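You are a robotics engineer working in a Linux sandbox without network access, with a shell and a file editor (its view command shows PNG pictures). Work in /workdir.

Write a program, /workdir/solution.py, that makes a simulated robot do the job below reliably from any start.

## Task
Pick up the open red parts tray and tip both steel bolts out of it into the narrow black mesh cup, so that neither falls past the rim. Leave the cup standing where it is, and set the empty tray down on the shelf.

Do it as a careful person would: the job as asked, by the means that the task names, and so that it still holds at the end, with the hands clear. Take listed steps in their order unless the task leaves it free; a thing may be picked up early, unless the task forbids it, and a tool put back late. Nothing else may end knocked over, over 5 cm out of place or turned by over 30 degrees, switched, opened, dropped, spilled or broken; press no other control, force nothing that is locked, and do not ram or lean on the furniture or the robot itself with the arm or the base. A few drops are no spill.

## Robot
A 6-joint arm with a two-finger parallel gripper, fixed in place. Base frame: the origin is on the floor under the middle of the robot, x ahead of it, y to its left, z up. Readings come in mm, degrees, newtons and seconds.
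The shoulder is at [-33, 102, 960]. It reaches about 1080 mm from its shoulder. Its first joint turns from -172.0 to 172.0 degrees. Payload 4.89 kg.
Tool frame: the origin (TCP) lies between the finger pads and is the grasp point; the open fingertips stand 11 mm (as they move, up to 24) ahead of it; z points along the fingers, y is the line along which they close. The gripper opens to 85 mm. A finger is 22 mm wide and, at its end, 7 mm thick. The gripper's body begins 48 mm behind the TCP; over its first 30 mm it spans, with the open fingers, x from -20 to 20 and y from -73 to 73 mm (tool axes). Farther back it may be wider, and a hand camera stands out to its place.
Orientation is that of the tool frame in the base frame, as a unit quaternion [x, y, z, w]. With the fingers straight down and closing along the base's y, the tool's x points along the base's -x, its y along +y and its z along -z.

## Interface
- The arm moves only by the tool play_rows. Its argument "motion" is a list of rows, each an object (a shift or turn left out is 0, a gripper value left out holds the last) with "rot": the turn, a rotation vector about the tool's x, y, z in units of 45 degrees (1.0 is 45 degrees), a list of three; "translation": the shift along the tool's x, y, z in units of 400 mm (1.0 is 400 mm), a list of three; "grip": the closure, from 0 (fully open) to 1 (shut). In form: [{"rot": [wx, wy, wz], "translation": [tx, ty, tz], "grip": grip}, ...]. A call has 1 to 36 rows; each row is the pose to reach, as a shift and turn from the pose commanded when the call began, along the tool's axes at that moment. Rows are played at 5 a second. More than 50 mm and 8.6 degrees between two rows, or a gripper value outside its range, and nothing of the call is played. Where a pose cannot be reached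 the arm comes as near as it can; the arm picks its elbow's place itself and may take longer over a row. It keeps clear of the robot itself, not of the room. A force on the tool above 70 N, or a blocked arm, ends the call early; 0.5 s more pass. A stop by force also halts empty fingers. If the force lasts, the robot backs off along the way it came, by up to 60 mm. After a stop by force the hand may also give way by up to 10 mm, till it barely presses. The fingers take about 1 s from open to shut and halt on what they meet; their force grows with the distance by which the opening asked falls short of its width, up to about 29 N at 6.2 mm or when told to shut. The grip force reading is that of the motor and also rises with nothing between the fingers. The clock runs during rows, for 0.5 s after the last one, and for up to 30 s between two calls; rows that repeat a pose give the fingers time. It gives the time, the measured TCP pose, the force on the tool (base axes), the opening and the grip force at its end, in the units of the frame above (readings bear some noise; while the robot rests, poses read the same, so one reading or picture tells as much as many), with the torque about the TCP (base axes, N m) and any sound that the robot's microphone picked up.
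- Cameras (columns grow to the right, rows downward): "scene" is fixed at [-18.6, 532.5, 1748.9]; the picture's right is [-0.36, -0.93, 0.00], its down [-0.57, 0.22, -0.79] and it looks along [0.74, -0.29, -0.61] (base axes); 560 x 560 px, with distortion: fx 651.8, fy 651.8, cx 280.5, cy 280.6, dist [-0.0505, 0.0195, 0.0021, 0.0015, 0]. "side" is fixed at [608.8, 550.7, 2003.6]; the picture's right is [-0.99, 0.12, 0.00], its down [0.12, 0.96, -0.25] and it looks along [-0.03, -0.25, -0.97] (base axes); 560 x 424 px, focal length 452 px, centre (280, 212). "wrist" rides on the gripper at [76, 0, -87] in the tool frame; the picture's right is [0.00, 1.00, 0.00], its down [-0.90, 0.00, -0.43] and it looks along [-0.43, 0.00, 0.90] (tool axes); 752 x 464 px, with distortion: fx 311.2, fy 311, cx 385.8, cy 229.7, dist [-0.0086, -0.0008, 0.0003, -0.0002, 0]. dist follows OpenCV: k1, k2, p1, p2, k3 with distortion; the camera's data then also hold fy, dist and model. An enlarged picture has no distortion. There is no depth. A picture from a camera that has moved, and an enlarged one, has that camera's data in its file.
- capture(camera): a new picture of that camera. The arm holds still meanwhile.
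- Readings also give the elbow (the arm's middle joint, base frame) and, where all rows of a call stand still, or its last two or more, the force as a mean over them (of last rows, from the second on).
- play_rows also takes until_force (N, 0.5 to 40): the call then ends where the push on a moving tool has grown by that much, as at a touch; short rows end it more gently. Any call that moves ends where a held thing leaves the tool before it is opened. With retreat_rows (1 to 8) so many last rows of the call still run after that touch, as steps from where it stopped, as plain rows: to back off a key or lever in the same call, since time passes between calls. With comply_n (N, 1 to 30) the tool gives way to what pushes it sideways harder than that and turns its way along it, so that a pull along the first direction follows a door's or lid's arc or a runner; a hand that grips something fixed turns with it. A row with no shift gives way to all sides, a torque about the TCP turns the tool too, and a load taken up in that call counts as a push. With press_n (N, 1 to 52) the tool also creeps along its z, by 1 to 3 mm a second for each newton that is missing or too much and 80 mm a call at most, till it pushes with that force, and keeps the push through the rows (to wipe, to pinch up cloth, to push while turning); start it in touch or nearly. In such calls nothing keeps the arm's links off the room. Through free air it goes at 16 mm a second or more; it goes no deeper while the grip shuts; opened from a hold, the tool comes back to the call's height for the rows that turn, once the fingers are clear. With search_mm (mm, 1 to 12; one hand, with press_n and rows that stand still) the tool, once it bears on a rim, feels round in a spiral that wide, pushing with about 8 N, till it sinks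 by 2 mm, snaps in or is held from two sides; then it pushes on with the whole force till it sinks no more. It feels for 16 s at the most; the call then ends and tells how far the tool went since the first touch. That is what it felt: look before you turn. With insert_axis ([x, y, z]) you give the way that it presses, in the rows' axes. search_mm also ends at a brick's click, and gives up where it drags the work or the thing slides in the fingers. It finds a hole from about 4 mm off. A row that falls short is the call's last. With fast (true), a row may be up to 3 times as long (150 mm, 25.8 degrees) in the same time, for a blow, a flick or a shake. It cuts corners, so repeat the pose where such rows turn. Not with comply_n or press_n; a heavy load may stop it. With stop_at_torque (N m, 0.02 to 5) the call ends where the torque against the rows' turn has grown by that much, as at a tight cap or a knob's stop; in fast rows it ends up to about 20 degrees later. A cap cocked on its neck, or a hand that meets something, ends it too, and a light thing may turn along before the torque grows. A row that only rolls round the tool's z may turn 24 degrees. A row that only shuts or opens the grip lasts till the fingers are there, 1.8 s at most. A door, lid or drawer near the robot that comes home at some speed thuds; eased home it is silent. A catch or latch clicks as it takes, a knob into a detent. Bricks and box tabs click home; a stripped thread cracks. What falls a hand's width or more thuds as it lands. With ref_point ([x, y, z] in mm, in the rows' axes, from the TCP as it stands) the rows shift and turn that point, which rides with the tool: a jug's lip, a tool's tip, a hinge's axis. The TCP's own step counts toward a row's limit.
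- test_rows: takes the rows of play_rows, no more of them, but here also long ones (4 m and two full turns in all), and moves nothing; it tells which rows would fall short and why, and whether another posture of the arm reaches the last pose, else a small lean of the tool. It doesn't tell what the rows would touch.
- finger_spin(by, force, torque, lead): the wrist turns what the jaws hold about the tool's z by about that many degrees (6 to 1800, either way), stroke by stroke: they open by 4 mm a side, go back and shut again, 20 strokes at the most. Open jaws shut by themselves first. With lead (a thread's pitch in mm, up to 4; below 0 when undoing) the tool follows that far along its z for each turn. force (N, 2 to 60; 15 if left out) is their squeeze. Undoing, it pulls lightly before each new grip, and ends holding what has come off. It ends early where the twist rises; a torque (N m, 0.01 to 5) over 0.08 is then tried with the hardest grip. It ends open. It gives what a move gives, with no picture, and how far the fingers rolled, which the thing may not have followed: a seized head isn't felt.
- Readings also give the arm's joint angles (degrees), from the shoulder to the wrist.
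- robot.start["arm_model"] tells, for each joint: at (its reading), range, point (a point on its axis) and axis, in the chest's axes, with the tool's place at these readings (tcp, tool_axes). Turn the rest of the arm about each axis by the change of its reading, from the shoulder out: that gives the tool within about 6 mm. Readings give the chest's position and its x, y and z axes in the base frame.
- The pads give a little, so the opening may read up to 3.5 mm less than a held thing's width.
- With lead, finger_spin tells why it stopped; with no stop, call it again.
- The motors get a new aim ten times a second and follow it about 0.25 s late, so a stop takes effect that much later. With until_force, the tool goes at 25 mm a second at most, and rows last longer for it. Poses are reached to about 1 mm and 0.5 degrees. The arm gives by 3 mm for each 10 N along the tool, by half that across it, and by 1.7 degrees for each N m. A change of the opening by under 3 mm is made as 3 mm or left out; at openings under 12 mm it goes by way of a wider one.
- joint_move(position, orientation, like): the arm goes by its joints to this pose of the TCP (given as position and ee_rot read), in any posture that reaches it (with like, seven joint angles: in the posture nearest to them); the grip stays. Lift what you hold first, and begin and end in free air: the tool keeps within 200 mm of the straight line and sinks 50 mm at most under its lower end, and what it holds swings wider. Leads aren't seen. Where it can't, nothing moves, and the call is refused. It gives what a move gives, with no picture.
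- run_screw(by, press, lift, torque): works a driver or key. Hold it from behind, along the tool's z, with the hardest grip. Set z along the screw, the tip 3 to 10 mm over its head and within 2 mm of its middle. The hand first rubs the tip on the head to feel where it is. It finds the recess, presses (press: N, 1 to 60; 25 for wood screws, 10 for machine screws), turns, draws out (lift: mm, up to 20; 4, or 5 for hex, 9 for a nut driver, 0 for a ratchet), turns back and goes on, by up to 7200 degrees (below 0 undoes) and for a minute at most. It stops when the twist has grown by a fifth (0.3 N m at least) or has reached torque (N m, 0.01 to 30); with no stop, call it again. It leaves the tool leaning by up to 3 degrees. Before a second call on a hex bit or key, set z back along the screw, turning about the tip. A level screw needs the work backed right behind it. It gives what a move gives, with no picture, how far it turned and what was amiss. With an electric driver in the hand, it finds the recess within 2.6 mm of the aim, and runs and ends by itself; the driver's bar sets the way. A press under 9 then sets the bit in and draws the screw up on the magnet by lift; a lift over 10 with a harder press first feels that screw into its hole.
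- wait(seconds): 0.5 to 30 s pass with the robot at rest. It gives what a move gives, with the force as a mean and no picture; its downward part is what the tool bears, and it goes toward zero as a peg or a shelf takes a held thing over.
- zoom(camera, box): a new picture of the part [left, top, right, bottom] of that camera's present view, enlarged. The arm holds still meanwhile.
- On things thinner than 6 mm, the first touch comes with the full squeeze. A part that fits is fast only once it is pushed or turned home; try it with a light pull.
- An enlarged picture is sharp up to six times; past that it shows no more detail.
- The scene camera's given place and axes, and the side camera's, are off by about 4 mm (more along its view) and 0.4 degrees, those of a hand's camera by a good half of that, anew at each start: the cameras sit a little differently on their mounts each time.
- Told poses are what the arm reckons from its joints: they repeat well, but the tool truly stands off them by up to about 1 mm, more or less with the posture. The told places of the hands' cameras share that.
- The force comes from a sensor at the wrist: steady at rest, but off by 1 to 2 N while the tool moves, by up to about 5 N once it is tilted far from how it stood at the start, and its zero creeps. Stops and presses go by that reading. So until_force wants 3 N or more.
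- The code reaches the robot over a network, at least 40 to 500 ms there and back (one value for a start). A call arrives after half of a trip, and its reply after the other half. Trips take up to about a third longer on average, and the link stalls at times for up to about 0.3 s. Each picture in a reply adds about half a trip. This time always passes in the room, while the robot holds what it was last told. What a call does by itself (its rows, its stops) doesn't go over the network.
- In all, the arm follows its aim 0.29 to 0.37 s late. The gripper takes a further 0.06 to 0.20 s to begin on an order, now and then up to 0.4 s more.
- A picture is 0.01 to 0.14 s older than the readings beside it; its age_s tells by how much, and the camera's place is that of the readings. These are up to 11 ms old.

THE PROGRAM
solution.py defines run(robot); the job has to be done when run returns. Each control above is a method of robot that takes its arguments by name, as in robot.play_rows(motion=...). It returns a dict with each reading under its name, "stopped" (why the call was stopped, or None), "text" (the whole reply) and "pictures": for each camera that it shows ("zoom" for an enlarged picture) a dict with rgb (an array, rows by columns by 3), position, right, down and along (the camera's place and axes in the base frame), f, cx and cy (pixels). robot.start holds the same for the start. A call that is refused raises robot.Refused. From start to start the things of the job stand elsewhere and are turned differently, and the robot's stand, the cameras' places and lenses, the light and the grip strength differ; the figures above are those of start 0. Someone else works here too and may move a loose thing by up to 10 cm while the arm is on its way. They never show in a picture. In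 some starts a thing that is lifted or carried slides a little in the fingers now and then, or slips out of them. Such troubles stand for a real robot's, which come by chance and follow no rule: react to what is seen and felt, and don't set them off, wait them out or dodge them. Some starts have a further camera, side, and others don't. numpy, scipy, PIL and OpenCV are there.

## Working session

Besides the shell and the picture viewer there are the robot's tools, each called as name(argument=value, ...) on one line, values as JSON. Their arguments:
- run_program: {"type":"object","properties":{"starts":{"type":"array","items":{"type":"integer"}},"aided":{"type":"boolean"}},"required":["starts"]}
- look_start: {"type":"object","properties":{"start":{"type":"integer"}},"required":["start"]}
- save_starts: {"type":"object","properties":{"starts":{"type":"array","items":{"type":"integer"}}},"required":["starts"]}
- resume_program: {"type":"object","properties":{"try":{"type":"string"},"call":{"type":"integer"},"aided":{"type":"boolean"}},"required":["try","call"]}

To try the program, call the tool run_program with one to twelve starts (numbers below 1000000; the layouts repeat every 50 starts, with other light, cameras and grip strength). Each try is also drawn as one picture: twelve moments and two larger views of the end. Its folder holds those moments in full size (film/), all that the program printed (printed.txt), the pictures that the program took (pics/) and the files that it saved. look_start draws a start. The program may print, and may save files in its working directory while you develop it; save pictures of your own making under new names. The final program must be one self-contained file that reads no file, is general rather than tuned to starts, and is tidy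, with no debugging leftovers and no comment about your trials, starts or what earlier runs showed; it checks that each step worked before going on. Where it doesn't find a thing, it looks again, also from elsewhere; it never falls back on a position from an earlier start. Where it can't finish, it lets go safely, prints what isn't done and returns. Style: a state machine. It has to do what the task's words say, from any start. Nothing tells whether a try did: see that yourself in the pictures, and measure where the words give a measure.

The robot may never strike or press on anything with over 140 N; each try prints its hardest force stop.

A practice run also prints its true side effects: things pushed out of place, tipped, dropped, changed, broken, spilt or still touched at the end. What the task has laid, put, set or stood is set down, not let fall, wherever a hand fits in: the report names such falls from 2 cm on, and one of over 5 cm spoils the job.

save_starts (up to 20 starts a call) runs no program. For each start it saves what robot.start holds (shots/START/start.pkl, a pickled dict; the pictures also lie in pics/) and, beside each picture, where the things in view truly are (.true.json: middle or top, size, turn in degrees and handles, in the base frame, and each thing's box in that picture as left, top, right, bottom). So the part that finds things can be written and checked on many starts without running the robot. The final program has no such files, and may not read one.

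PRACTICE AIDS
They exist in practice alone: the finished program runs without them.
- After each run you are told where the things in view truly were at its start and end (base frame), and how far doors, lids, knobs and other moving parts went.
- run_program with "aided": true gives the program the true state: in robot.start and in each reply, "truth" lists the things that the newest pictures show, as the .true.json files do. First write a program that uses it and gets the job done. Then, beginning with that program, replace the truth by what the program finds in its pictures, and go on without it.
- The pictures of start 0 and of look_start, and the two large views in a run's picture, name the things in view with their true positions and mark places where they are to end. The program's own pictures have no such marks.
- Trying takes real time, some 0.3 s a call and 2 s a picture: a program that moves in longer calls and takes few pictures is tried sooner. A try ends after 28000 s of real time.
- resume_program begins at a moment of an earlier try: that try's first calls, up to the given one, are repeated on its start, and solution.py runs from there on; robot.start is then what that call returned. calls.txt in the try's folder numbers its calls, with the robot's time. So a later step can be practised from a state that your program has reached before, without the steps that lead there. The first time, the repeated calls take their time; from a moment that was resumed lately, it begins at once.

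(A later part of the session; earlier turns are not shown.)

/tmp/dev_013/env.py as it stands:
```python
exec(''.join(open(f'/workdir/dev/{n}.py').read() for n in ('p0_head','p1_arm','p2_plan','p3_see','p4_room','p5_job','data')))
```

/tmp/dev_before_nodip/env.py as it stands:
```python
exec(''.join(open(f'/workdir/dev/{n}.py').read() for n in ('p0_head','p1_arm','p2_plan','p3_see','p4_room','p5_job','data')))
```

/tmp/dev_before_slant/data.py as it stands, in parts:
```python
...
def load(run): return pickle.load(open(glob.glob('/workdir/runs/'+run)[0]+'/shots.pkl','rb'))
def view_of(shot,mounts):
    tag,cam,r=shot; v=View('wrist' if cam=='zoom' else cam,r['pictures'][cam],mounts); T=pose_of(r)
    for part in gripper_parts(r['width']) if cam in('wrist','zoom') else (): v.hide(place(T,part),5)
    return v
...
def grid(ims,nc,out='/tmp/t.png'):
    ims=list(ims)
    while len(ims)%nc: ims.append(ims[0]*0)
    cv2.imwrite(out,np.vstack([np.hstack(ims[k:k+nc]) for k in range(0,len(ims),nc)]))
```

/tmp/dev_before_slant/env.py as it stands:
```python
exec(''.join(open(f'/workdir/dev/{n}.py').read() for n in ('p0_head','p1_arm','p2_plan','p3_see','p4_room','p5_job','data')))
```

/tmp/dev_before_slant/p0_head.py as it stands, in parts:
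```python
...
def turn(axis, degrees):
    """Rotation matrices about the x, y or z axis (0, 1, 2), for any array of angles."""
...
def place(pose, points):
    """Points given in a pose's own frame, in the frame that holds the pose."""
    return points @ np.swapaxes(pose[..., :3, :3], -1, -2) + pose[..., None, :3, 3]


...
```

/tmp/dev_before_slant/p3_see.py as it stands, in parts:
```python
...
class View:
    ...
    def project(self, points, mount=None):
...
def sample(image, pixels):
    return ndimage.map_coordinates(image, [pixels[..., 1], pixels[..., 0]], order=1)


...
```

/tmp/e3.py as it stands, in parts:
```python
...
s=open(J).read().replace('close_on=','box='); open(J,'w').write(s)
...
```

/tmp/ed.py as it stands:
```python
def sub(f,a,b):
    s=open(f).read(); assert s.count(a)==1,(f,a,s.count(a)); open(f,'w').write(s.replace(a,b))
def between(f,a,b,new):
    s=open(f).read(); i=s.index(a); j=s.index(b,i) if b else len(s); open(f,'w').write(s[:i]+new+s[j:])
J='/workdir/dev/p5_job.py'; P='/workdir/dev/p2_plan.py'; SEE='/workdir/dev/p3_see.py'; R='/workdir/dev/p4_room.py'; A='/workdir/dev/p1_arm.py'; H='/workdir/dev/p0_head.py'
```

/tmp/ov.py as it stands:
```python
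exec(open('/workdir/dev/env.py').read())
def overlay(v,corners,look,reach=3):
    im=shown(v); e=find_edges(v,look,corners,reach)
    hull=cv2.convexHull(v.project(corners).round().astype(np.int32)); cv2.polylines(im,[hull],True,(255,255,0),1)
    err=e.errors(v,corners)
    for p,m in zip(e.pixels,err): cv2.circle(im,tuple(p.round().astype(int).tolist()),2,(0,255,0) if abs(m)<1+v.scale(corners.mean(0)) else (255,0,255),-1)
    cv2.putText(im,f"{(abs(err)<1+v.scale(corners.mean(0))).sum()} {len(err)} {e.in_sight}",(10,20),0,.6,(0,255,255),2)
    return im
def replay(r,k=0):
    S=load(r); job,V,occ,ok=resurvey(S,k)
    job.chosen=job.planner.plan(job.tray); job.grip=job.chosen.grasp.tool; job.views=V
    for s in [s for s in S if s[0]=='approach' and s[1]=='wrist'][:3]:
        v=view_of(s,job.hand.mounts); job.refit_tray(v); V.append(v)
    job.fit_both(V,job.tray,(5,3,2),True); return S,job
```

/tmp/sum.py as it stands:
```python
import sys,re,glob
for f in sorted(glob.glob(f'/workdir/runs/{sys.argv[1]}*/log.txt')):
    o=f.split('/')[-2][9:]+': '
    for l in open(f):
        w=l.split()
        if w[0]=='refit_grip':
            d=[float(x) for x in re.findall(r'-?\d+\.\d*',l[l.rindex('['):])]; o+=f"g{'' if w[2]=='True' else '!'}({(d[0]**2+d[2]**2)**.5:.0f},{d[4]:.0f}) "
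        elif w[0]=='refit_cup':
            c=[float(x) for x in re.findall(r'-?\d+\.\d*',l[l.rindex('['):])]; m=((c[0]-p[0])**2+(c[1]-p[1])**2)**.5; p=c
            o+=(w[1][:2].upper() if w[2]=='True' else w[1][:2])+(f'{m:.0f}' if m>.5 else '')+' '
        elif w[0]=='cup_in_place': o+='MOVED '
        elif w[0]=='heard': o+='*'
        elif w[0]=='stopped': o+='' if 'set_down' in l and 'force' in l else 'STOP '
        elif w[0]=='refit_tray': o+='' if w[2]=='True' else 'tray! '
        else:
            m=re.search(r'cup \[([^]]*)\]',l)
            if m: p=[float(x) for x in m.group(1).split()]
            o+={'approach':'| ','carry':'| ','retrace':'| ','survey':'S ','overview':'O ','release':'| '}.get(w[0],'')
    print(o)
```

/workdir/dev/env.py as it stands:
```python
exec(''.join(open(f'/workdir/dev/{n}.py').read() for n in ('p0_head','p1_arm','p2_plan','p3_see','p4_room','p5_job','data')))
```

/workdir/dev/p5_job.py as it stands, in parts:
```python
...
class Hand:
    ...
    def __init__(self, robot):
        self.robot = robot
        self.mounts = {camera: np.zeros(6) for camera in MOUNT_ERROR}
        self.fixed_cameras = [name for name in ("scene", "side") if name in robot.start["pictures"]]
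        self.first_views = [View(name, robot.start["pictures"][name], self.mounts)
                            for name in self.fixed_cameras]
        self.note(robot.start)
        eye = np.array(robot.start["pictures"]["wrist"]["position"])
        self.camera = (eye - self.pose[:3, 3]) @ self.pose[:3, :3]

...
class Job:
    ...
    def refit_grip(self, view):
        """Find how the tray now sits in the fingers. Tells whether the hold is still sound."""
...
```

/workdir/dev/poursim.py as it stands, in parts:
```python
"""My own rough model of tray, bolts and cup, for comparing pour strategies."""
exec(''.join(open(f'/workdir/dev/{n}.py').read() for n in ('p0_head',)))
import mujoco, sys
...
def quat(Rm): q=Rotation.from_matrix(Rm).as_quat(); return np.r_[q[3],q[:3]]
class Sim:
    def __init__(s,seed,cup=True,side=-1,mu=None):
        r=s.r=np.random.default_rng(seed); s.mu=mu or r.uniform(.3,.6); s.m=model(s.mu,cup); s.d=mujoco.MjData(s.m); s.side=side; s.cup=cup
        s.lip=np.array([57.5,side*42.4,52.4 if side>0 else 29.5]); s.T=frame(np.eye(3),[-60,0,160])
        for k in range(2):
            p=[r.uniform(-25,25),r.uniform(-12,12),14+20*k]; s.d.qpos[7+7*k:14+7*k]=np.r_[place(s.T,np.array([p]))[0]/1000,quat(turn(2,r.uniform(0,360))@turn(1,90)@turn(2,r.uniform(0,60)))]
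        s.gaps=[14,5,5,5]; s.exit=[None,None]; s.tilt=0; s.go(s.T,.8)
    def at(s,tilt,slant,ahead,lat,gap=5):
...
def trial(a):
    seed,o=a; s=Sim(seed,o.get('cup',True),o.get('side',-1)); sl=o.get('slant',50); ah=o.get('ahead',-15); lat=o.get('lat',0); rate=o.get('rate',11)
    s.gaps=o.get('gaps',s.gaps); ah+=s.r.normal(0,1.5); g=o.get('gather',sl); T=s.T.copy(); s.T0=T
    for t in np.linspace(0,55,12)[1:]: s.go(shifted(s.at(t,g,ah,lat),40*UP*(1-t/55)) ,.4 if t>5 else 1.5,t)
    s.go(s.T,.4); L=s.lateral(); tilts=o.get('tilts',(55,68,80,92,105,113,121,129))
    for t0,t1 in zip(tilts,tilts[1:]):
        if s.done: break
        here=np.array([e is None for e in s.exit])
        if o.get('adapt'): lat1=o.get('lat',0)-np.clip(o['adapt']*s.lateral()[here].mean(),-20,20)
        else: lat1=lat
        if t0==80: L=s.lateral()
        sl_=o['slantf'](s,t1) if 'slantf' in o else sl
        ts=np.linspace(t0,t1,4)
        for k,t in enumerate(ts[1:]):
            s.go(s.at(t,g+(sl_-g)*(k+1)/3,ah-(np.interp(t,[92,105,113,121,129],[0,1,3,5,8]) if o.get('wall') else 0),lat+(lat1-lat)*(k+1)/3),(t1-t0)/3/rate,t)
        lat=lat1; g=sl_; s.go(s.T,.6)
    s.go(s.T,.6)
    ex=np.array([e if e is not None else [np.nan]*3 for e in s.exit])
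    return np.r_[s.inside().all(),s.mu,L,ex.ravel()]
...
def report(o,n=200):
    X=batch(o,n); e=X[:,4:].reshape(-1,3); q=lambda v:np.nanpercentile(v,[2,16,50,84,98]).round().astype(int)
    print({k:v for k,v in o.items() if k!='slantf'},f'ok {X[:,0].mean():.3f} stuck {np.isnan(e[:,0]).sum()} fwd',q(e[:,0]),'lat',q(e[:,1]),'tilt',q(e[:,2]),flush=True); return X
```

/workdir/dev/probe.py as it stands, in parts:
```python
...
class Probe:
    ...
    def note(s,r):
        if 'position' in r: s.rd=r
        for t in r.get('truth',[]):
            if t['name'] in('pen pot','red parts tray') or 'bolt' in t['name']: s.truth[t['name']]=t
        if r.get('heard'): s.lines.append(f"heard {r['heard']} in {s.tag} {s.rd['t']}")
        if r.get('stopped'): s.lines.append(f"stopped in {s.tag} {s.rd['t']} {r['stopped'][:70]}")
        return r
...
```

run_program(starts=[662,700,712,750,762,800,361,411,456,304,316,307])

```text
start 662: the program ran to its end; ended at 108 s after 52 calls; force stops 0; side effects: none; picture: runs/025_start662/film.png
truly, at the start (base frame, mm): red parts tray middle [738.0, 447.0, 944.0], turned 151.0 degrees; pen pot middle [880.0, 478.0, 967.0], turned -161.0 degrees; medium hex bolt middle [737.0, 446.0, 929.0], turned 148.0 degrees; short hex bolt middle [712.0, 468.0, 929.0], turned -36.0 degrees
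truly, at the end (base frame, mm): red parts tray middle [739.0, 447.0, 944.0], turned 150.0 degrees; pen pot middle [882.0, 474.0, 967.0], turned -159.0 degrees; medium hex bolt middle [870.0, 486.0, 929.0], turned 139.0 degrees; short hex bolt middle [883.0, 482.0, 937.0], turned 38.0 degrees; rivet set box middle [673.0, 678.0, 1018.0], turned -45.0 degrees; hand wheel middle [629.0, 290.0, 835.0], turned to 0.0 degrees (shut 0.0, open 360.0); short hammer middle [529.0, 588.0, 935.0], turned -45.0 degrees; bit case snap lid middle [565.0, 686.0, 969.0], turned to -0.0 degrees (shut 0.0, open 100.0); red bit case middle [567.0, 687.0, 941.0], turned -45.0 degrees
truly, parts that move: bit case snap lid turns from 0 (shut) to 100 (open) degrees: -0 at the start, -0 to -0 on the way, -0 at the end; hand wheel turns from 0 (shut) to 360 (open) degrees: 0 at the start, 0 to 0 on the way, 0 at the end
plan 10.5 -1 -1 push[18.8 15.8 11.8] b220 at[56.2  2. ] z[-0.  -0.8 -0.6] cam0.8
there is no room to tip further; next: retrace
Done: the bolts lie in the standing cup and the tray stands empty on the shelf.

start 700: the program ran to its end; ended at 124 s after 56 calls; force stops 0; side effects: none; picture: runs/025_start700/film.png
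truly, at the start (base frame, mm): red parts tray middle [664.0, 403.0, 944.0], turned -120.0 degrees; pen pot middle [889.0, 398.0, 967.0], turned -33.0 degrees; medium hex bolt middle [665.0, 402.0, 929.0], turned -123.0 degrees; short hex bolt middle [643.0, 376.0, 929.0], turned 54.0 degrees
truly, at the end (base frame, mm): red parts tray middle [664.0, 402.0, 944.0], turned -120.0 degrees; pen pot middle [890.0, 397.0, 967.0], turned -32.0 degrees; medium hex bolt middle [898.0, 391.0, 947.0], turned -38.0 degrees; short hex bolt middle [904.0, 405.0, 929.0], turned -122.0 degrees; rivet set box middle [673.0, 607.0, 1018.0], turned -45.0 degrees; short hammer middle [529.0, 518.0, 935.0], turned -45.0 degrees; bit case snap lid middle [565.0, 615.0, 969.0], turned to -0.0 degrees (shut 0.0, open 100.0); red bit case middle [566.0, 617.0, 941.0], turned -45.0 degrees; hand wheel middle [629.0, 219.0, 835.0], turned to 0.0 degrees (shut 0.0, open 360.0); long measuring tape middle [424.0, 644.0, 950.0], turned 35.0 degrees
truly, parts that move: bit case snap lid turns from 0 (shut) to 100 (open) degrees: -0 at the start, -0 to -0 on the way, -0 at the end; hand wheel turns from 0 (shut) to 360 (open) degrees: 0 at the start, 0 to 0 on the way, 0 at the end
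plan 10.1 -1 -1 push[19.1 15.7 11.8] b220 at[56.2  2. ] z[-0.  -0.8 -0.6] cam0.8
Done: the bolts lie in the standing cup and the tray stands empty on the shelf.

start 712: the program ran to its end; ended at 134 s after 54 calls; force stops 0; side effects: none; picture: runs/025_start712/film.png
truly, at the start (base frame, mm): red parts tray middle [738.0, 447.0, 944.0], turned 151.0 degrees; pen pot middle [879.0, 478.0, 967.0], turned -161.0 degrees; medium hex bolt middle [737.0, 446.0, 929.0], turned 148.0 degrees; short hex bolt middle [712.0, 468.0, 929.0], turned -36.0 degrees
truly, at the end (base frame, mm): red parts tray middle [737.0, 447.0, 944.0], turned 150.0 degrees; pen pot middle [877.0, 480.0, 967.0], turned -162.0 degrees; medium hex bolt middle [879.0, 480.0, 938.0], turned 21.0 degrees; short hex bolt middle [886.0, 488.0, 929.0], turned -96.0 degrees; rivet set box middle [672.0, 678.0, 1018.0], turned -45.0 degrees; hand wheel middle [629.0, 290.0, 835.0], turned to 0.0 degrees (shut 0.0, open 360.0); short hammer middle [529.0, 588.0, 935.0], turned -45.0 degrees; bit case snap lid middle [565.0, 686.0, 969.0], turned to -0.0 degrees (shut 0.0, open 100.0); red bit case middle [566.0, 687.0, 941.0], turned -45.0 degrees
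truly, parts that move: bit case snap lid turns from 0 (shut) to 100 (open) degrees: -0 at the start, -0 to -0 on the way, -0 at the end; hand wheel turns from 0 (shut) to 360 (open) degrees: 0 at the start, 0 to 0 on the way, 0 at the end
plan 9.9 -1 -1 push[17.9 14.9 11. ] b220 at[56.2  2. ] z[-0.  -0.8 -0.6] cam0.8
Done: the bolts lie in the standing cup and the tray stands empty on the shelf.

start 750: the program ran to its end; ended at 107 s after 55 calls; force stops 0; side effects: none; picture: runs/025_start750/film.png
truly, at the start (base frame, mm): red parts tray middle [664.0, 403.0, 944.0], turned -120.0 degrees; pen pot middle [889.0, 398.0, 967.0], turned -33.0 degrees; medium hex bolt middle [665.0, 402.0, 929.0], turned -123.0 degrees; short hex bolt middle [643.0, 376.0, 929.0], turned 54.0 degrees
truly, at the end (base frame, mm): red parts tray middle [664.0, 404.0, 944.0], turned -120.0 degrees; pen pot middle [883.0, 399.0, 967.0], turned -29.0 degrees; medium hex bolt middle [891.0, 402.0, 929.0], turned 139.0 degrees; short hex bolt middle [869.0, 413.0, 929.0], turned -38.0 degrees; rivet set box middle [673.0, 607.0, 1018.0], turned -45.0 degrees; short hammer middle [529.0, 518.0, 935.0], turned -45.0 degrees; bit case snap lid middle [565.0, 615.0, 969.0], turned to -0.0 degrees (shut 0.0, open 100.0); red bit case middle [566.0, 617.0, 941.0], turned -45.0 degrees; hand wheel middle [629.0, 219.0, 835.0], turned to 0.0 degrees (shut 0.0, open 360.0); long measuring tape middle [424.0, 644.0, 950.0], turned 35.0 degrees
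truly, parts that move: bit case snap lid turns from 0 (shut) to 100 (open) degrees: -0 at the start, -0 to -0 on the way, -0 at the end; hand wheel turns from 0 (shut) to 360 (open) degrees: 0 at the start, 0 to 0 on the way, 0 at the end
plan 10.4 -1 -1 push[19.4 16.  12.1] b220 at[56.2  2. ] z[-0.  -0.8 -0.6] cam0.8
Done: the bolts lie in the standing cup and the tray stands empty on the shelf.

start 762: the program ran to its end; ended at 120 s after 55 calls; force stops 0; side effects: none; picture: runs/025_start762/film.png
truly, at the start (base frame, mm): red parts tray middle [738.0, 447.0, 944.0], turned 151.0 degrees; pen pot middle [879.0, 478.0, 967.0], turned -161.0 degrees; medium hex bolt middle [737.0, 446.0, 929.0], turned 148.0 degrees; short hex bolt middle [712.0, 468.0, 929.0], turned -36.0 degrees
truly, at the end (base frame, mm): red parts tray middle [736.0, 447.0, 944.0], turned 150.0 degrees; pen pot middle [880.0, 478.0, 967.0], turned -161.0 degrees; medium hex bolt middle [850.0, 483.0, 997.0], turned 160.0 degrees; short hex bolt middle [883.0, 494.0, 929.0], turned -78.0 degrees; rivet set box middle [672.0, 678.0, 1018.0], turned -45.0 degrees; hand wheel middle [629.0, 290.0, 835.0], turned to 0.0 degrees (shut 0.0, open 360.0); short hammer middle [529.0, 588.0, 935.0], turned -45.0 degrees; bit case snap lid middle [565.0, 686.0, 969.0], turned to -0.0 degrees (shut 0.0, open 100.0); red bit case middle [566.0, 687.0, 941.0], turned -45.0 degrees
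truly, parts that move: bit case snap lid turns from 0 (shut) to 100 (open) degrees: -0 at the start, -0 to -0 on the way, -0 at the end; hand wheel turns from 0 (shut) to 360 (open) degrees: 0 at the start, 0 to 0 on the way, 0 at the end
plan 10.4 -1 -1 push[19.4 16.  12.1] b220 at[56.2  2. ] z[-0.  -0.8 -0.6] cam0.8
Done: the bolts lie in the standing cup and the tray stands empty on the shelf.

start 800: the program ran to its end; ended at 113 s after 56 calls; force stops 0; side effects: none; picture: runs/025_start800/film.png
truly, at the start (base frame, mm): red parts tray middle [664.0, 403.0, 944.0], turned -120.0 degrees; pen pot middle [889.0, 398.0, 967.0], turned -33.0 degrees; medium hex bolt middle [665.0, 402.0, 929.0], turned -123.0 degrees; short hex bolt middle [643.0, 376.0, 929.0], turned 54.0 degrees
truly, at the end (base frame, mm): red parts tray middle [663.0, 404.0, 944.0], turned -120.0 degrees; pen pot middle [887.0, 394.0, 967.0], turned -31.0 degrees; medium hex bolt middle [892.0, 378.0, 929.0], turned -71.0 degrees; short hex bolt middle [882.0, 383.0, 937.0], turned -134.0 degrees; rivet set box middle [673.0, 607.0, 1018.0], turned -45.0 degrees; short hammer middle [529.0, 518.0, 935.0], turned -45.0 degrees; bit case snap lid middle [565.0, 615.0, 969.0], turned to -0.0 degrees (shut 0.0, open 100.0); red bit case middle [566.0, 617.0, 941.0], turned -45.0 degrees; hand wheel middle [629.0, 219.0, 835.0], turned to 0.0 degrees (shut 0.0, open 360.0); long measuring tape middle [424.0, 644.0, 950.0], turned 35.0 degrees
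truly, parts that move: bit case snap lid turns from 0 (shut) to 100 (open) degrees: -0 at the start, -0 to -0 on the way, -0 at the end; hand wheel turns from 0 (shut) to 360 (open) degrees: 0 at the start, 0 to 0 on the way, 0 at the end
plan 11.1 -1 -1 push[19.2 16.2 12.3] b220 at[56.2  2. ] z[-0.  -0.8 -0.6] cam0.8
Done: the bolts lie in the standing cup and the tray stands empty on the shelf.

start 361: the program ran to its end; ended at 106 s after 55 calls; force stops 0; side effects: none; picture: runs/025_start361/film.png
truly, at the start (base frame, mm): red parts tray middle [695.0, 404.0, 944.0], turned -99.0 degrees; pen pot middle [905.0, 288.0, 967.0], turned 152.0 degrees; medium hex bolt middle [696.0, 403.0, 929.0], turned -102.0 degrees; short hex bolt middle [685.0, 372.0, 929.0], turned 75.0 degrees; short hammer middle [458.0, 517.0, 935.0], turned -45.0 degrees
truly, at the end (base frame, mm): red parts tray middle [695.0, 405.0, 944.0], turned -100.0 degrees; pen pot middle [901.0, 290.0, 967.0], turned 151.0 degrees; medium hex bolt middle [889.0, 283.0, 929.0], turned -169.0 degrees; short hex bolt middle [906.0, 291.0, 929.0], turned -6.0 degrees; rivet set box middle [602.0, 607.0, 1018.0], turned -45.0 degrees; bit case snap lid middle [494.0, 615.0, 969.0], turned to -0.0 degrees (shut 0.0, open 100.0); short hammer middle [458.0, 517.0, 935.0], turned -45.0 degrees; hand wheel middle [559.0, 219.0, 835.0], turned to 0.0 degrees (shut 0.0, open 360.0); red bit case middle [496.0, 616.0, 941.0], turned -45.0 degrees
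truly, parts that move: bit case snap lid turns from 0 (shut) to 100 (open) degrees: -0 at the start, -0 to -0 on the way, -0 at the end; hand wheel turns from 0 (shut) to 360 (open) degrees: 0 at the start, 0 to 0 on the way, 0 at the end
plan 3.8 -1 -1 push[11.8 10.4  8.7] b140 at[ 0.  41.1] z[-0.8  0.  -0.6] cam0.8
Done: the bolts lie in the standing cup and the tray stands empty on the shelf.

start 411: the program ran to its end; ended at 114 s after 59 calls; force stops 0; side effects: none; picture: runs/025_start411/film.png
truly, at the start (base frame, mm): red parts tray middle [695.0, 404.0, 944.0], turned -99.0 degrees; pen pot middle [905.0, 289.0, 967.0], turned 152.0 degrees; medium hex bolt middle [696.0, 404.0, 929.0], turned -102.0 degrees; short hex bolt middle [685.0, 372.0, 929.0], turned 75.0 degrees
truly, at the end (base frame, mm): red parts tray middle [737.0, 320.0, 944.0], turned -99.0 degrees; pen pot middle [905.0, 291.0, 967.0], turned 150.0 degrees; medium hex bolt middle [922.0, 286.0, 929.0], turned -32.0 degrees; short hex bolt middle [900.0, 298.0, 929.0], turned -59.0 degrees; hand wheel middle [559.0, 219.0, 835.0], turned to 0.0 degrees (shut 0.0, open 360.0); rivet set box middle [602.0, 607.0, 1018.0], turned -45.0 degrees; pliers middle [1006.0, 157.0, 926.0], turned -45.0 degrees
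truly, parts that move: bit case snap lid turns from 0 (shut) to 100 (open) degrees: -0 at the start, -0 to -0 on the way, -0 at the end; hand wheel turns from 0 (shut) to 360 (open) degrees: 0 at the start, 0 to 0 on the way, 0 at the end
plan 4.0 -1 -1 push[12.1 10.7  9. ] b140 at[ 0.  41.1] z[-0.8  0.  -0.6] cam0.8
the tray was stopped above the shelf; next: set_down
Done: the bolts lie in the standing cup and the tray stands empty on the shelf.

start 456: the program ran to its end; ended at 130 s after 55 calls; force stops 0; side effects: none; picture: runs/025_start456/film.png
truly, at the start (base frame, mm): red parts tray middle [660.0, 413.0, 944.0], turned 178.0 degrees; pen pot middle [969.0, 295.0, 967.0], turned -85.0 degrees; medium hex bolt middle [659.0, 411.0, 929.0], turned 175.0 degrees; short hex bolt middle [627.0, 419.0, 929.0], turned -8.0 degrees
truly, at the end (base frame, mm): red parts tray middle [659.0, 413.0, 944.0], turned 179.0 degrees; pen pot middle [965.0, 293.0, 967.0], turned -84.0 degrees; medium hex bolt middle [990.0, 299.0, 947.0], turned -41.0 degrees; short hex bolt middle [953.0, 291.0, 929.0], turned -48.0 degrees; rivet set box middle [673.0, 607.0, 1018.0], turned -45.0 degrees; short hammer middle [529.0, 518.0, 935.0], turned -45.0 degrees; bit case snap lid middle [565.0, 615.0, 969.0], turned to -0.0 degrees (shut 0.0, open 100.0); red bit case middle [566.0, 617.0, 941.0], turned -45.0 degrees; hand wheel middle [629.0, 219.0, 835.0], turned to 0.0 degrees (shut 0.0, open 360.0); long measuring tape middle [424.0, 644.0, 950.0], turned 35.0 degrees
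truly, parts that move: bit case snap lid turns from 0 (shut) to 100 (open) degrees: -0 at the start, -0 to -0 on the way, -0 at the end; hand wheel turns from 0 (shut) to 360 (open) degrees: 0 at the start, 0 to 0 on the way, 0 at the end
plan 1.3 -1 -1 push[0.8 0.  0. ] b220 at[56.2  2. ] z[-0.  -0.8 -0.6] cam0.8
there is no room to tip further; next: retrace
Done: the bolts lie in the standing cup and the tray stands empty on the shelf.

start 304: the program ran to its end; ended at 121 s after 57 calls; force stops 0; side effects: none; picture: runs/025_start304/film.png
truly, at the start (base frame, mm): red parts tray middle [660.0, 402.0, 944.0], turned -86.0 degrees; pen pot middle [968.0, 154.0, 967.0], turned 48.0 degrees; medium hex bolt middle [662.0, 402.0, 929.0], turned -89.0 degrees; short hex bolt middle [657.0, 368.0, 929.0], turned 87.0 degrees
truly, at the end (base frame, mm): red parts tray middle [660.0, 402.0, 944.0], turned -86.0 degrees; pen pot middle [966.0, 155.0, 967.0], turned 46.0 degrees; medium hex bolt middle [949.0, 155.0, 929.0], turned -160.0 degrees; short hex bolt middle [978.0, 149.0, 929.0], turned 12.0 degrees; rivet set box middle [673.0, 607.0, 1018.0], turned -45.0 degrees; short hammer middle [529.0, 518.0, 935.0], turned -45.0 degrees; bit case snap lid middle [565.0, 615.0, 969.0], turned to -0.0 degrees (shut 0.0, open 100.0); red bit case middle [566.0, 617.0, 941.0], turned -45.0 degrees; hand wheel middle [629.0, 219.0, 835.0], turned to 0.0 degrees (shut 0.0, open 360.0); long measuring tape middle [424.0, 644.0, 950.0], turned 35.0 degrees
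truly, parts that move: bit case snap lid turns from 0 (shut) to 100 (open) degrees: -0 at the start, -0 to -0 on the way, -0 at the end; hand wheel turns from 0 (shut) to 360 (open) degrees: 0 at the start, 0 to 0 on the way, 0 at the end
plan 0.8 -1 -1 push[0. 0. 0.] b110 at[ 0.  41.1] z[-0.8  0.  -0.6] cam0.8
Done: the bolts lie in the standing cup and the tray stands empty on the shelf.

start 316: the program ran to its end; ended at 119 s after 57 calls; force stops 0; side effects: none; picture: runs/025_start316/film.png
truly, at the start (base frame, mm): red parts tray middle [840.0, 481.0, 944.0], turned 42.0 degrees; pen pot middle [889.0, 326.0, 967.0], turned -127.0 degrees; medium hex bolt middle [839.0, 482.0, 929.0], turned 39.0 degrees; short hex bolt middle [868.0, 500.0, 929.0], turned -144.0 degrees
truly, at the end (base frame, mm): red parts tray middle [841.0, 481.0, 944.0], turned 43.0 degrees; pen pot middle [884.0, 322.0, 967.0], turned -127.0 degrees; medium hex bolt middle [886.0, 320.0, 929.0], turned -14.0 degrees; short hex bolt middle [895.0, 323.0, 935.0], turned 124.0 degrees; rivet set box middle [672.0, 678.0, 1018.0], turned -45.0 degrees; hand wheel middle [629.0, 290.0, 835.0], turned to 0.0 degrees (shut 0.0, open 360.0); bit case snap lid middle [565.0, 686.0, 969.0], turned to -0.0 degrees (shut 0.0, open 100.0); short hammer middle [529.0, 588.0, 935.0], turned -45.0 degrees; red bit case middle [566.0, 687.0, 941.0], turned -45.0 degrees
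truly, parts that move: bit case snap lid turns from 0 (shut) to 100 (open) degrees: -0 at the start, -0 to -0 on the way, -0 at the end; hand wheel turns from 0 (shut) to 360 (open) degrees: 0 at the start, 0 to 0 on the way, 0 at the end
plan 10.3 1 -1 push[0. 0. 0.] b200 at[ 0.  41.1] z[ 0.8  0.  -0.6] cam-0.8
Done: the bolts lie in the standing cup and the tray stands empty on the shelf.

start 307: the program ran to its end; ended at 94 s after 51 calls; force stops 0; side effects: none; picture: runs/025_start307/film.png
truly, at the start (base frame, mm): red parts tray middle [700.0, 417.0, 944.0], turned -134.0 degrees; pen pot middle [834.0, 320.0, 967.0], turned -148.0 degrees; medium hex bolt middle [701.0, 416.0, 929.0], turned -137.0 degrees; short hex bolt middle [673.0, 397.0, 929.0], turned 39.0 degrees
truly, at the end (base frame, mm): red parts tray middle [700.0, 417.0, 944.0], turned -134.0 degrees; pen pot middle [830.0, 324.0, 967.0], turned -148.0 degrees; medium hex bolt middle [843.0, 330.0, 929.0], turned 7.0 degrees; short hex bolt middle [816.0, 322.0, 929.0], turned 125.0 degrees; rivet set box middle [637.0, 642.0, 1018.0], turned -45.0 degrees; short hammer middle [494.0, 553.0, 935.0], turned -45.0 degrees; hand wheel middle [594.0, 255.0, 835.0], turned to 0.0 degrees (shut 0.0, open 360.0); bit case snap lid middle [530.0, 650.0, 969.0], turned to -0.0 degrees (shut 0.0, open 100.0); red bit case middle [531.0, 652.0, 941.0], turned -45.0 degrees
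truly, parts that move: bit case snap lid turns from 0 (shut) to 100 (open) degrees: -0 at the start, -0 to -0 on the way, -0 at the end; hand wheel turns from 0 (shut) to 360 (open) degrees: 0 at the start, 0 to 0 on the way, 0 at the end
plan 0.6 -1 -1 push[0. 0. 0.] b120 at[ 0.  41.1] z[-0.8  0.  -0.6] cam0.8
Done: the bolts lie in the standing cup and the tray stands empty on the shelf.
```

```bash
cd /workdir; python3 /tmp/sum.py 025; cat > /tmp/z.py <<'E'
exec(open('/tmp/ov.py').read())
ims=[]
for r in sys.argv[1:]:
    S=load(r); Z=[s for s in S if s[1]=='zoom']; im=Z[-2][2]['pictures']['zoom']['rgb'][...,::-1]; im=cv2.resize(im,(400,400)); cv2.putText(im,r,(3,14),0,.5,(255,255,0)); ims.append(im)
grid(ims,min(4,len(ims)))
E
python3 /tmp/z.py 025_start762 025_start700 025_start456 025_start411; grep -A30 retrace runs/025_start411/log.txt | cut -c1-170; ls runs/025_start762/film
```

```text
304: O S wr sc SI | g(2,0) wr SC | g(1,-0) WR g(1,0) WR g(1,-0) WR g(2,0) WR g(2,1) WR g(2,1) WR5 | g(2,0) wr sc SI3 | WR 
307: O S WR | g(1,0) WR | g(2,0) WR g(1,-0) WR g(0,-0) WR g(1,-0) WR *g(1,0) WR4 g(1,0) WR | g(1,-0) WR | WR 
316: O S wr SC | g(1,-1) wr SC | g(1,-1) WR g(2,-1) wr SC g(1,-1) wr SC g(1,-0) WR *g(1,-1) WR6 g(1,-1) WR5 | g(2,2) wr SC7 | WR 
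361: O S wr sc SI | g(1,1) wr SC | g(1,0) WR g(1,-0) WR g(1,0) WR g(2,1) WR g(1,0) WR g(1,0) WR | g(1,1) WR | WR4 
411: O S wr SC | g(1,-1) wr SC | g(1,-0) WR g(0,-1) WR g(1,-0) WR g(1,-0) WR g(1,-1) WR g(1,-0) WR | g(1,-0) WR g!(23,0) wr SC | WR 
456: O S wr SC | g(0,-0) wr SC | g(6,-9) wr SC g(6,-9) WR g(6,-9) WR g(6,-9) WR g(6,-10) WR g(6,-9) WR3 | g(7,-16) wr SC7 | WR 
662: O S WR | g(1,0) WR | g(2,-2) wr SC g(2,-2) WR g(2,-6) WR g(2,-6) WR g(2,-10) WR3 g(2,-9) WR | g(9,-18) WR | WR 
700: O S wr SC | g(1,0) wr SC | g(4,-4) wr SC g(4,-4) WR g(5,-4) WR g(5,-4) WR *g(5,-4) WR g(4,-4) WR | g(3,-6) wr SC | WR 
712: O S WR3 | g(3,0) WR | g(2,1) wr SC g(2,1) WR g(2,0) WR g(3,1) WR *g(2,1) WR3 g(2,0) WR | g(4,0) WR | WR 
750: O S wr SC | g(2,0) wr SC | g(2,-0) WR g(1,-0) WR g(1,-1) WR g(2,-0) WR g(2,-0) WR5 g(2,-0) WR4 | g(4,-6) wr SC | WR 
762: O S WR | g(2,-0) WR | g(1,0) wr sc SI g(1,1) WR g(1,0) WR g(1,-0) WR g(1,0) WR g(1,-0) WR | g(2,-0) WR | WR 
800: O S wr SC | g(1,1) wr SC | g(3,-0) wr SC g(2,-0) WR g(3,-0) WR g(3,-0) WR g(3,0) WR g(3,-0) WR | g(2,1) wr SC6 | WR3 
retrace t=91.4 w=3.3 ff=25.0 cup [907.4 287.5 916.8] tray [696.6 402.8 916.8] -98.9
   refit_grip wrist True [[62, 69]] [-1.3 -1.5  0.   0.6 -0.3 -0. ]
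   refit_cup wrist True [[19, 25]] [907.4 287.5 916.8]
stopped in set_down 96.0 stopped in row 2: the force on the tool changed by as much as was aske
set_down t=97.8 w=2.9 ff=24.4 cup [907.4 287.5 916.8] tray [696.6 402.8 916.8] -98.9
   refit_grip wrist False [[56, 59]] [ 17.   -1.6 -15.7   1.    0.5   0.6]
   refit_cup wrist False [[14, 17]] [907.4 287.5 916.8]
   refit_cup scene True [[75, 121]] [907.4 287.5 916.8]
stopped in set_down 103.7 stopped in row 11: the force on the tool changed by as much as was ask
set_down t=103.7 w=2.9 ff=23.9 cup [907.4 287.5 916.8] tray [738.5 317.7 916.8] -98.9
release t=107.6 w=22.0 ff=0.1 cup [907.4 287.5 916.8] tray [738.5 317.7 916.8] -98.9
   refit_cup wrist True [[100, 100]] [907.4 287.5 916.8]
   refit_tray wrist True [[140, 141]]
inspect t=113.3 w=22.0 ff=0.0 cup [907.4 287.5 916.8] tray [738.7 318.7 916.7] -99.0
00_0s.png
01_8s.png
02_15s.png
03_31s.png
04_47s.png
05_52s.png
06_68s.png
07_75s.png
08_87s.png
09_103s.png
10_110s.png
11_120s.png
```

View /tmp/t.png

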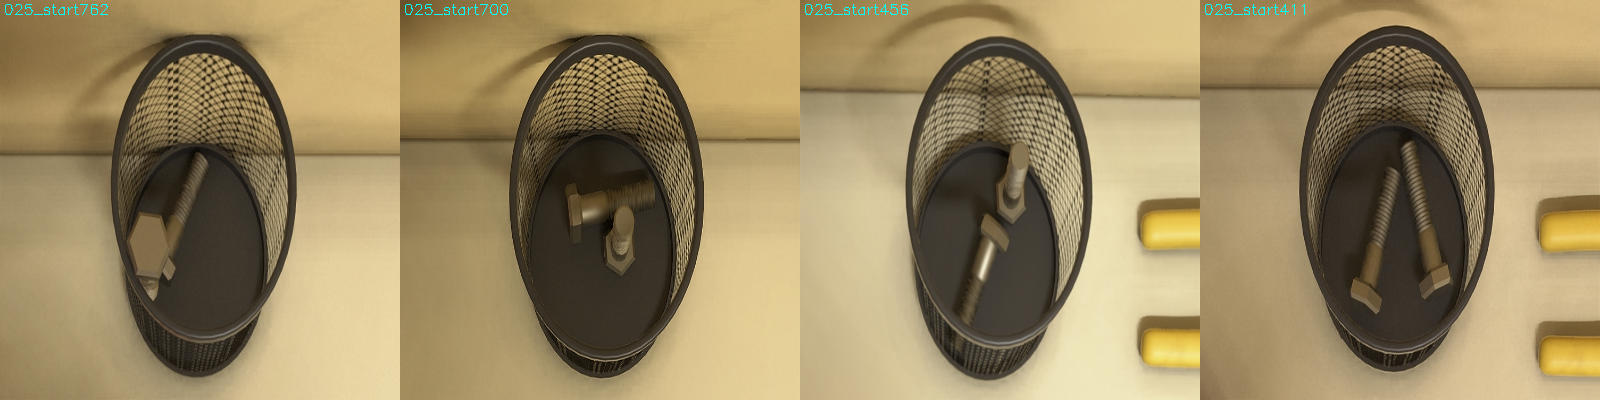

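```bash
cd /workdir; cat > /tmp/rect.py <<'E'
exec(open('/tmp/ov.py').read())
def rect(v,T,z=8):
    g=np.stack(np.meshgrid(np.arange(-62,62,.6),np.arange(46,-46,-.6)),-1); p=v.project(place(T,np.concatenate([g,0*g[...,:1]+z],-1).reshape(-1,3))).reshape(*g.shape)
    im=np.stack([sample(v.rgb[...,k],p) for k in (2,1,0)],-1); im=255*(im/max(np.percentile(im,99),1))**.7; im[...,0]=np.where(sample(v.clear,p)>.5,im[...,0],160); return np.uint8(np.clip(im,0,255))
ims=[]
for r in sys.argv[1:]:
    S,job=replay(r); c=job.chosen.corner
    row=[rect(job.views[-3],job.tray)]
    for s in [s for s in S if s[0]=='aim' and s[1]=='wrist'][:6]:
        v=view_of(s,job.hand.mounts); job.hand.note(s[2]); cl=v.clear.copy(); job.refit_grip(v); v.clear=cl; row.append(rect(v,job.held_tray))
    row=(row+[row[0]*0]*7)[:7]; cv2.putText(row[0],f'{r[-3:]} {c.end} {c.side}',(3,14),0,.5,(255,255,0)); ims+=row
grid(ims,7)
E
python3 /tmp/rect.py 025_start762 025_start700 025_start361 025_start456 025_start304 025_start316 025_start307 025_start750
```

```text
(no output)
```

View /tmp/t.png

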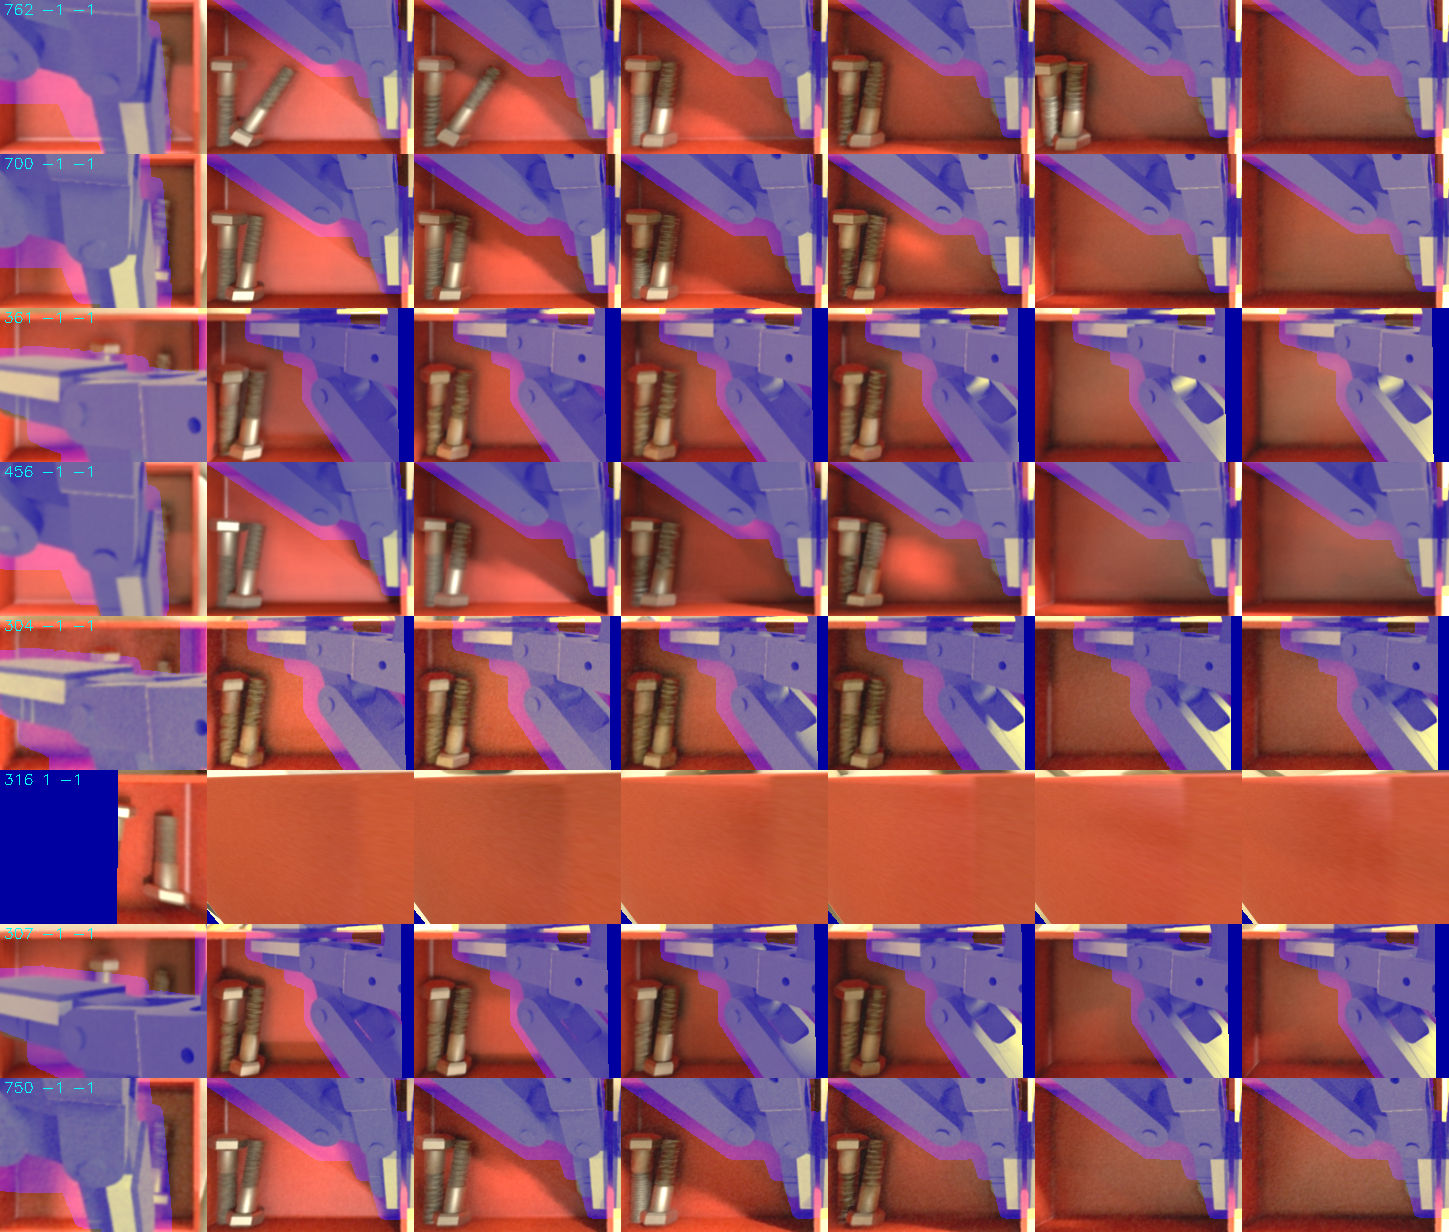

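```bash
cd /workdir; python3 - <<'E'
exec(open('/tmp/ed.py').read())
f='/workdir/dev/poursim.py'
sub(f,"def __init__(s,seed,cup=True,side=-1,mu=None):","def __init__(s,seed,cup=True,side=-1,mu=None,end=0):")
sub(f,"        s.gaps=[14,5,5,5];","""        for k in range(2 if end else 0):
            p=[k*33*end+r.normal(0,2),r.normal(-2,3),12.5]; s.d.qpos[7+7*k:14+7*k]=np.r_[place(s.T,np.array([p]))[0]/1000,quat(turn(2,90-180*k+r.normal(0,7))@turn(1,86)@turn(2,30))]
        s.gaps=[14,5,4,2];""")
sub(f,"o.get('side',-1));","o.get('side',-1),end=o.get('end',0));")
E
cat > /tmp/s1.py <<'E'
import sys; sys.path.insert(0,'/workdir/dev')
from poursim import *
for side,sls in ((-1,(42,56,66)),(1,(45,58))):
 for end in (-1,1):
  for sl in sls:
    X=report(dict(cup=False,ahead=0,slant=sl,gather=45,side=side,end=end),120); e=X[:,4:].reshape(-1,3); print('   mean',np.nanmean(e[:,:2],0).round(1),'sd',np.nanstd(e[:,:2],0).round(1),'L',X[:,2:4].mean(0).round(),X[:,2:4].std(0).round(), 'low mu',np.nanmean(X[X[:,1]<.42,4:],0).round())
E
OMP_NUM_THREADS=1 timeout 575 python3 /tmp/s1.py
```

```text
{'cup': False, 'ahead': 0, 'slant': 42, 'gather': 45, 'side': -1, 'end': -1} ok 0.000 stuck 0 fwd [17 24 29 37 42] lat [-26 -11  -3   3   7] tilt [ 92  92 103 111 121]
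   mean [29.6 -4.3] sd [6.6 7.7] L [ 5. -6.] [3. 6.] low mu [29. -6. 98. 24. -9. 98.]
{'cup': False, 'ahead': 0, 'slant': 56, 'gather': 45, 'side': -1, 'end': -1} ok 0.008 stuck 0 fwd [16 23 29 35 40] lat [-40 -23 -13  -3   3] tilt [ 92  92 102 105 113]
   mean [ 28.8 -13.8] sd [ 6.  10.2] L [ -4. -18.] [4. 6.] low mu [ 29. -13.  97.  23. -24.  97.]
{'cup': False, 'ahead': 0, 'slant': 66, 'gather': 45, 'side': -1, 'end': -1} ok 0.008 stuck 0 fwd [15 21 28 34 38] lat [-44 -26 -18 -10  -2] tilt [ 92  92 101 105 113]
   mean [ 27.5 -19. ] sd [6.2 9.9] L [-11. -25.] [4. 6.] low mu [ 29. -18.  98.  22. -30.  97.]
{'cup': False, 'ahead': 0, 'slant': 42, 'gather': 45, 'side': -1, 'end': 1} ok 0.000 stuck 0 fwd [11 23 27 30 36] lat [-16 -10   0   4   5] tilt [ 80  90 105 119 121]
   mean [26.1 -2.7] sd [5.5 6.7] L [ 0. 14.] [9. 2.] low mu [ 18. -10.  90.  27.   3. 116.]
{'cup': False, 'ahead': 0, 'slant': 56, 'gather': 45, 'side': -1, 'end': 1} ok 0.000 stuck 0 fwd [13 22 26 29 35] lat [-23 -17  -4  -1   1] tilt [ 80  88 104 119 121]
   mean [25.7 -8.4] sd [4.6 7.7] L [-11.   6.] [10.  1.] low mu [ 21. -17.  88.  26.  -2. 114.]
{'cup': False, 'ahead': 0, 'slant': 66, 'gather': 45, 'side': -1, 'end': 1} ok 0.000 stuck 0 fwd [14 22 26 29 32] lat [-27 -21  -8  -4  -3] tilt [ 82  88 101 113 120]
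   mean [ 25.8 -12.2] sd [4.4 8.1] L [-16.   0.] [5. 0.] low mu [ 21. -23.  87.  28.  -4. 108.]
{'cup': False, 'ahead': 0, 'slant': 45, 'gather': 45, 'side': 1, 'end': -1} ok 0.058 stuck 0 fwd [11 15 19 23 29] lat [-16 -10   3  13  18] tilt [ 91 105 112 120 121]
   mean [19.   2.7] sd [ 4.4 10.1] L [-11.  14.] [4. 4.] low mu [ 18.  -5. 113.  20.   8. 105.]
{'cup': False, 'ahead': 0, 'slant': 58, 'gather': 45, 'side': 1, 'end': -1} ok 0.158 stuck 0 fwd [10 14 17 24 30] lat [-13  -3   7  16  19] tilt [ 92 105 113 119 121]
   mean [18.4  6.8] sd [5.2 9.2] L [-3. 24.] [4. 5.] low mu [ 21.  -3. 110.  18.  12. 106.]
{'cup': False, 'ahead': 0, 'slant': 45, 'gather': 45, 'side': 1, 'end': 1} ok 0.167 stuck 0 fwd [10 14 17 25 35] lat [-17  -8  -1   3  16] tilt [104 112 113 121 126]
   mean [19.1 -1.2] sd [6.2 7.8] L [ -3. -14.] [2. 3.] low mu [ 22.   6. 112.  16.  -1. 112.]
{'cup': False, 'ahead': 0, 'slant': 58, 'gather': 45, 'side': 1, 'end': 1} ok 0.317 stuck 0 fwd [ 8 11 16 26 33] lat [-12  -2   3  12  19] tilt [101 105 113 121 121]
   mean [17.7  3.6] sd [6.9 7.1] L [ 7. -6.] [3. 2.] low mu [ 22.   4. 107.  13.   2. 108.]
```

```bash
cd /workdir; sed -i 's/r.uniform(.3,.6)/r.uniform(.32,.52)/' dev/poursim.py; cat > /tmp/s1.py <<'E'
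import sys; sys.path.insert(0,'/workdir/dev')
from poursim import *
for end in (-1,1):
  for o in (dict(slant=56,ahead=-7,lat=15,wall=1),dict(slant=66,ahead=-7,lat=18,wall=1),dict(slant=70,ahead=-27,lat=7.5),dict(slant=78,ahead=-27,lat=18),dict(slant=56,ahead=-23,lat=15),dict(slant=56,ahead=-28,lat=13),dict(slant=45,ahead=-28,lat=7)):
    report(dict(o,gather=45,end=end),160)
E
OMP_NUM_THREADS=1 timeout 578 python3 /tmp/s1.py
```

```text
{'slant': 56, 'ahead': -7, 'lat': 15, 'wall': 1, 'gather': 45, 'end': -1} ok 0.944 stuck 0 fwd [ 8 12 18 25 33] lat [-30 -12  -3   5  14] tilt [ 92  92 100 105 113]
{'slant': 66, 'ahead': -7, 'lat': 18, 'wall': 1, 'gather': 45, 'end': -1} ok 0.950 stuck 1 fwd [ 5 11 17 25 30] lat [-31 -16  -4   4  14] tilt [ 92  92 100 105 113]
{'slant': 70, 'ahead': -27, 'lat': 7.5, 'gather': 45, 'end': -1} ok 0.931 stuck 0 fwd [-13  -6   1   7  11] lat [-57 -25 -13  -7   0] tilt [ 92  92 100 104 111]
{'slant': 78, 'ahead': -27, 'lat': 18, 'gather': 45, 'end': -1} ok 1.000 stuck 0 fwd [-14  -9  -3   5   8] lat [-29 -17  -7  -1   6] tilt [ 92  92 100 104 112]
{'slant': 56, 'ahead': -23, 'lat': 15, 'gather': 45, 'end': -1} ok 0.994 stuck 0 fwd [-7 -1  5 11 14] lat [-27 -10   0   9  15] tilt [ 92  92 101 105 113]
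{'slant': 56, 'ahead': -28, 'lat': 13, 'gather': 45, 'end': -1} ok 0.994 stuck 0 fwd [-12  -6   0   6  11] lat [-29 -12  -2   7  13] tilt [ 92  92 100 105 113]
{'slant': 45, 'ahead': -28, 'lat': 7, 'gather': 45, 'end': -1} ok 1.000 stuck 0 fwd [-11  -5   1   6  12] lat [-19  -8   1   8  14] tilt [ 92  92 101 105 113]
{'slant': 56, 'ahead': -7, 'lat': 15, 'wall': 1, 'gather': 45, 'end': 1} ok 0.950 stuck 8 fwd [ 6 12 15 20 24] lat [-10  -5   4  13  15] tilt [ 80  87 101 120 126]
{'slant': 66, 'ahead': -7, 'lat': 18, 'wall': 1, 'gather': 45, 'end': 1} ok 0.950 stuck 8 fwd [ 5 12 17 21 24] lat [-9 -5  5 14 15] tilt [ 80  88  92 113 126]
{'slant': 70, 'ahead': -27, 'lat': 7.5, 'gather': 45, 'end': 1} ok 1.000 stuck 0 fwd [-15  -7  -2   2   4] lat [-20 -16  -3   2   4] tilt [ 86  88  96 113 113]
{'slant': 78, 'ahead': -27, 'lat': 18, 'gather': 45, 'end': 1} ok 1.000 stuck 0 fwd [-16 -11  -4   0   4] lat [-11  -9   3  10  11] tilt [ 86  88  98 113 113]
{'slant': 56, 'ahead': -23, 'lat': 15, 'gather': 45, 'end': 1} ok 0.994 stuck 1 fwd [-10  -1   3   5  10] lat [-10  -3   7  13  14] tilt [ 80  88 102 119 121]
{'slant': 56, 'ahead': -28, 'lat': 13, 'gather': 45, 'end': 1} ok 1.000 stuck 0 fwd [-15  -6  -3   0   4] lat [-11  -5   7  11  12] tilt [ 80  87 105 119 121]
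{'slant': 45, 'ahead': -28, 'lat': 7, 'gather': 45, 'end': 1} ok 1.000 stuck 0 fwd [-16  -6  -2   1   7] lat [-13  -6   5  10  11] tilt [ 80  88 105 119 121]
```

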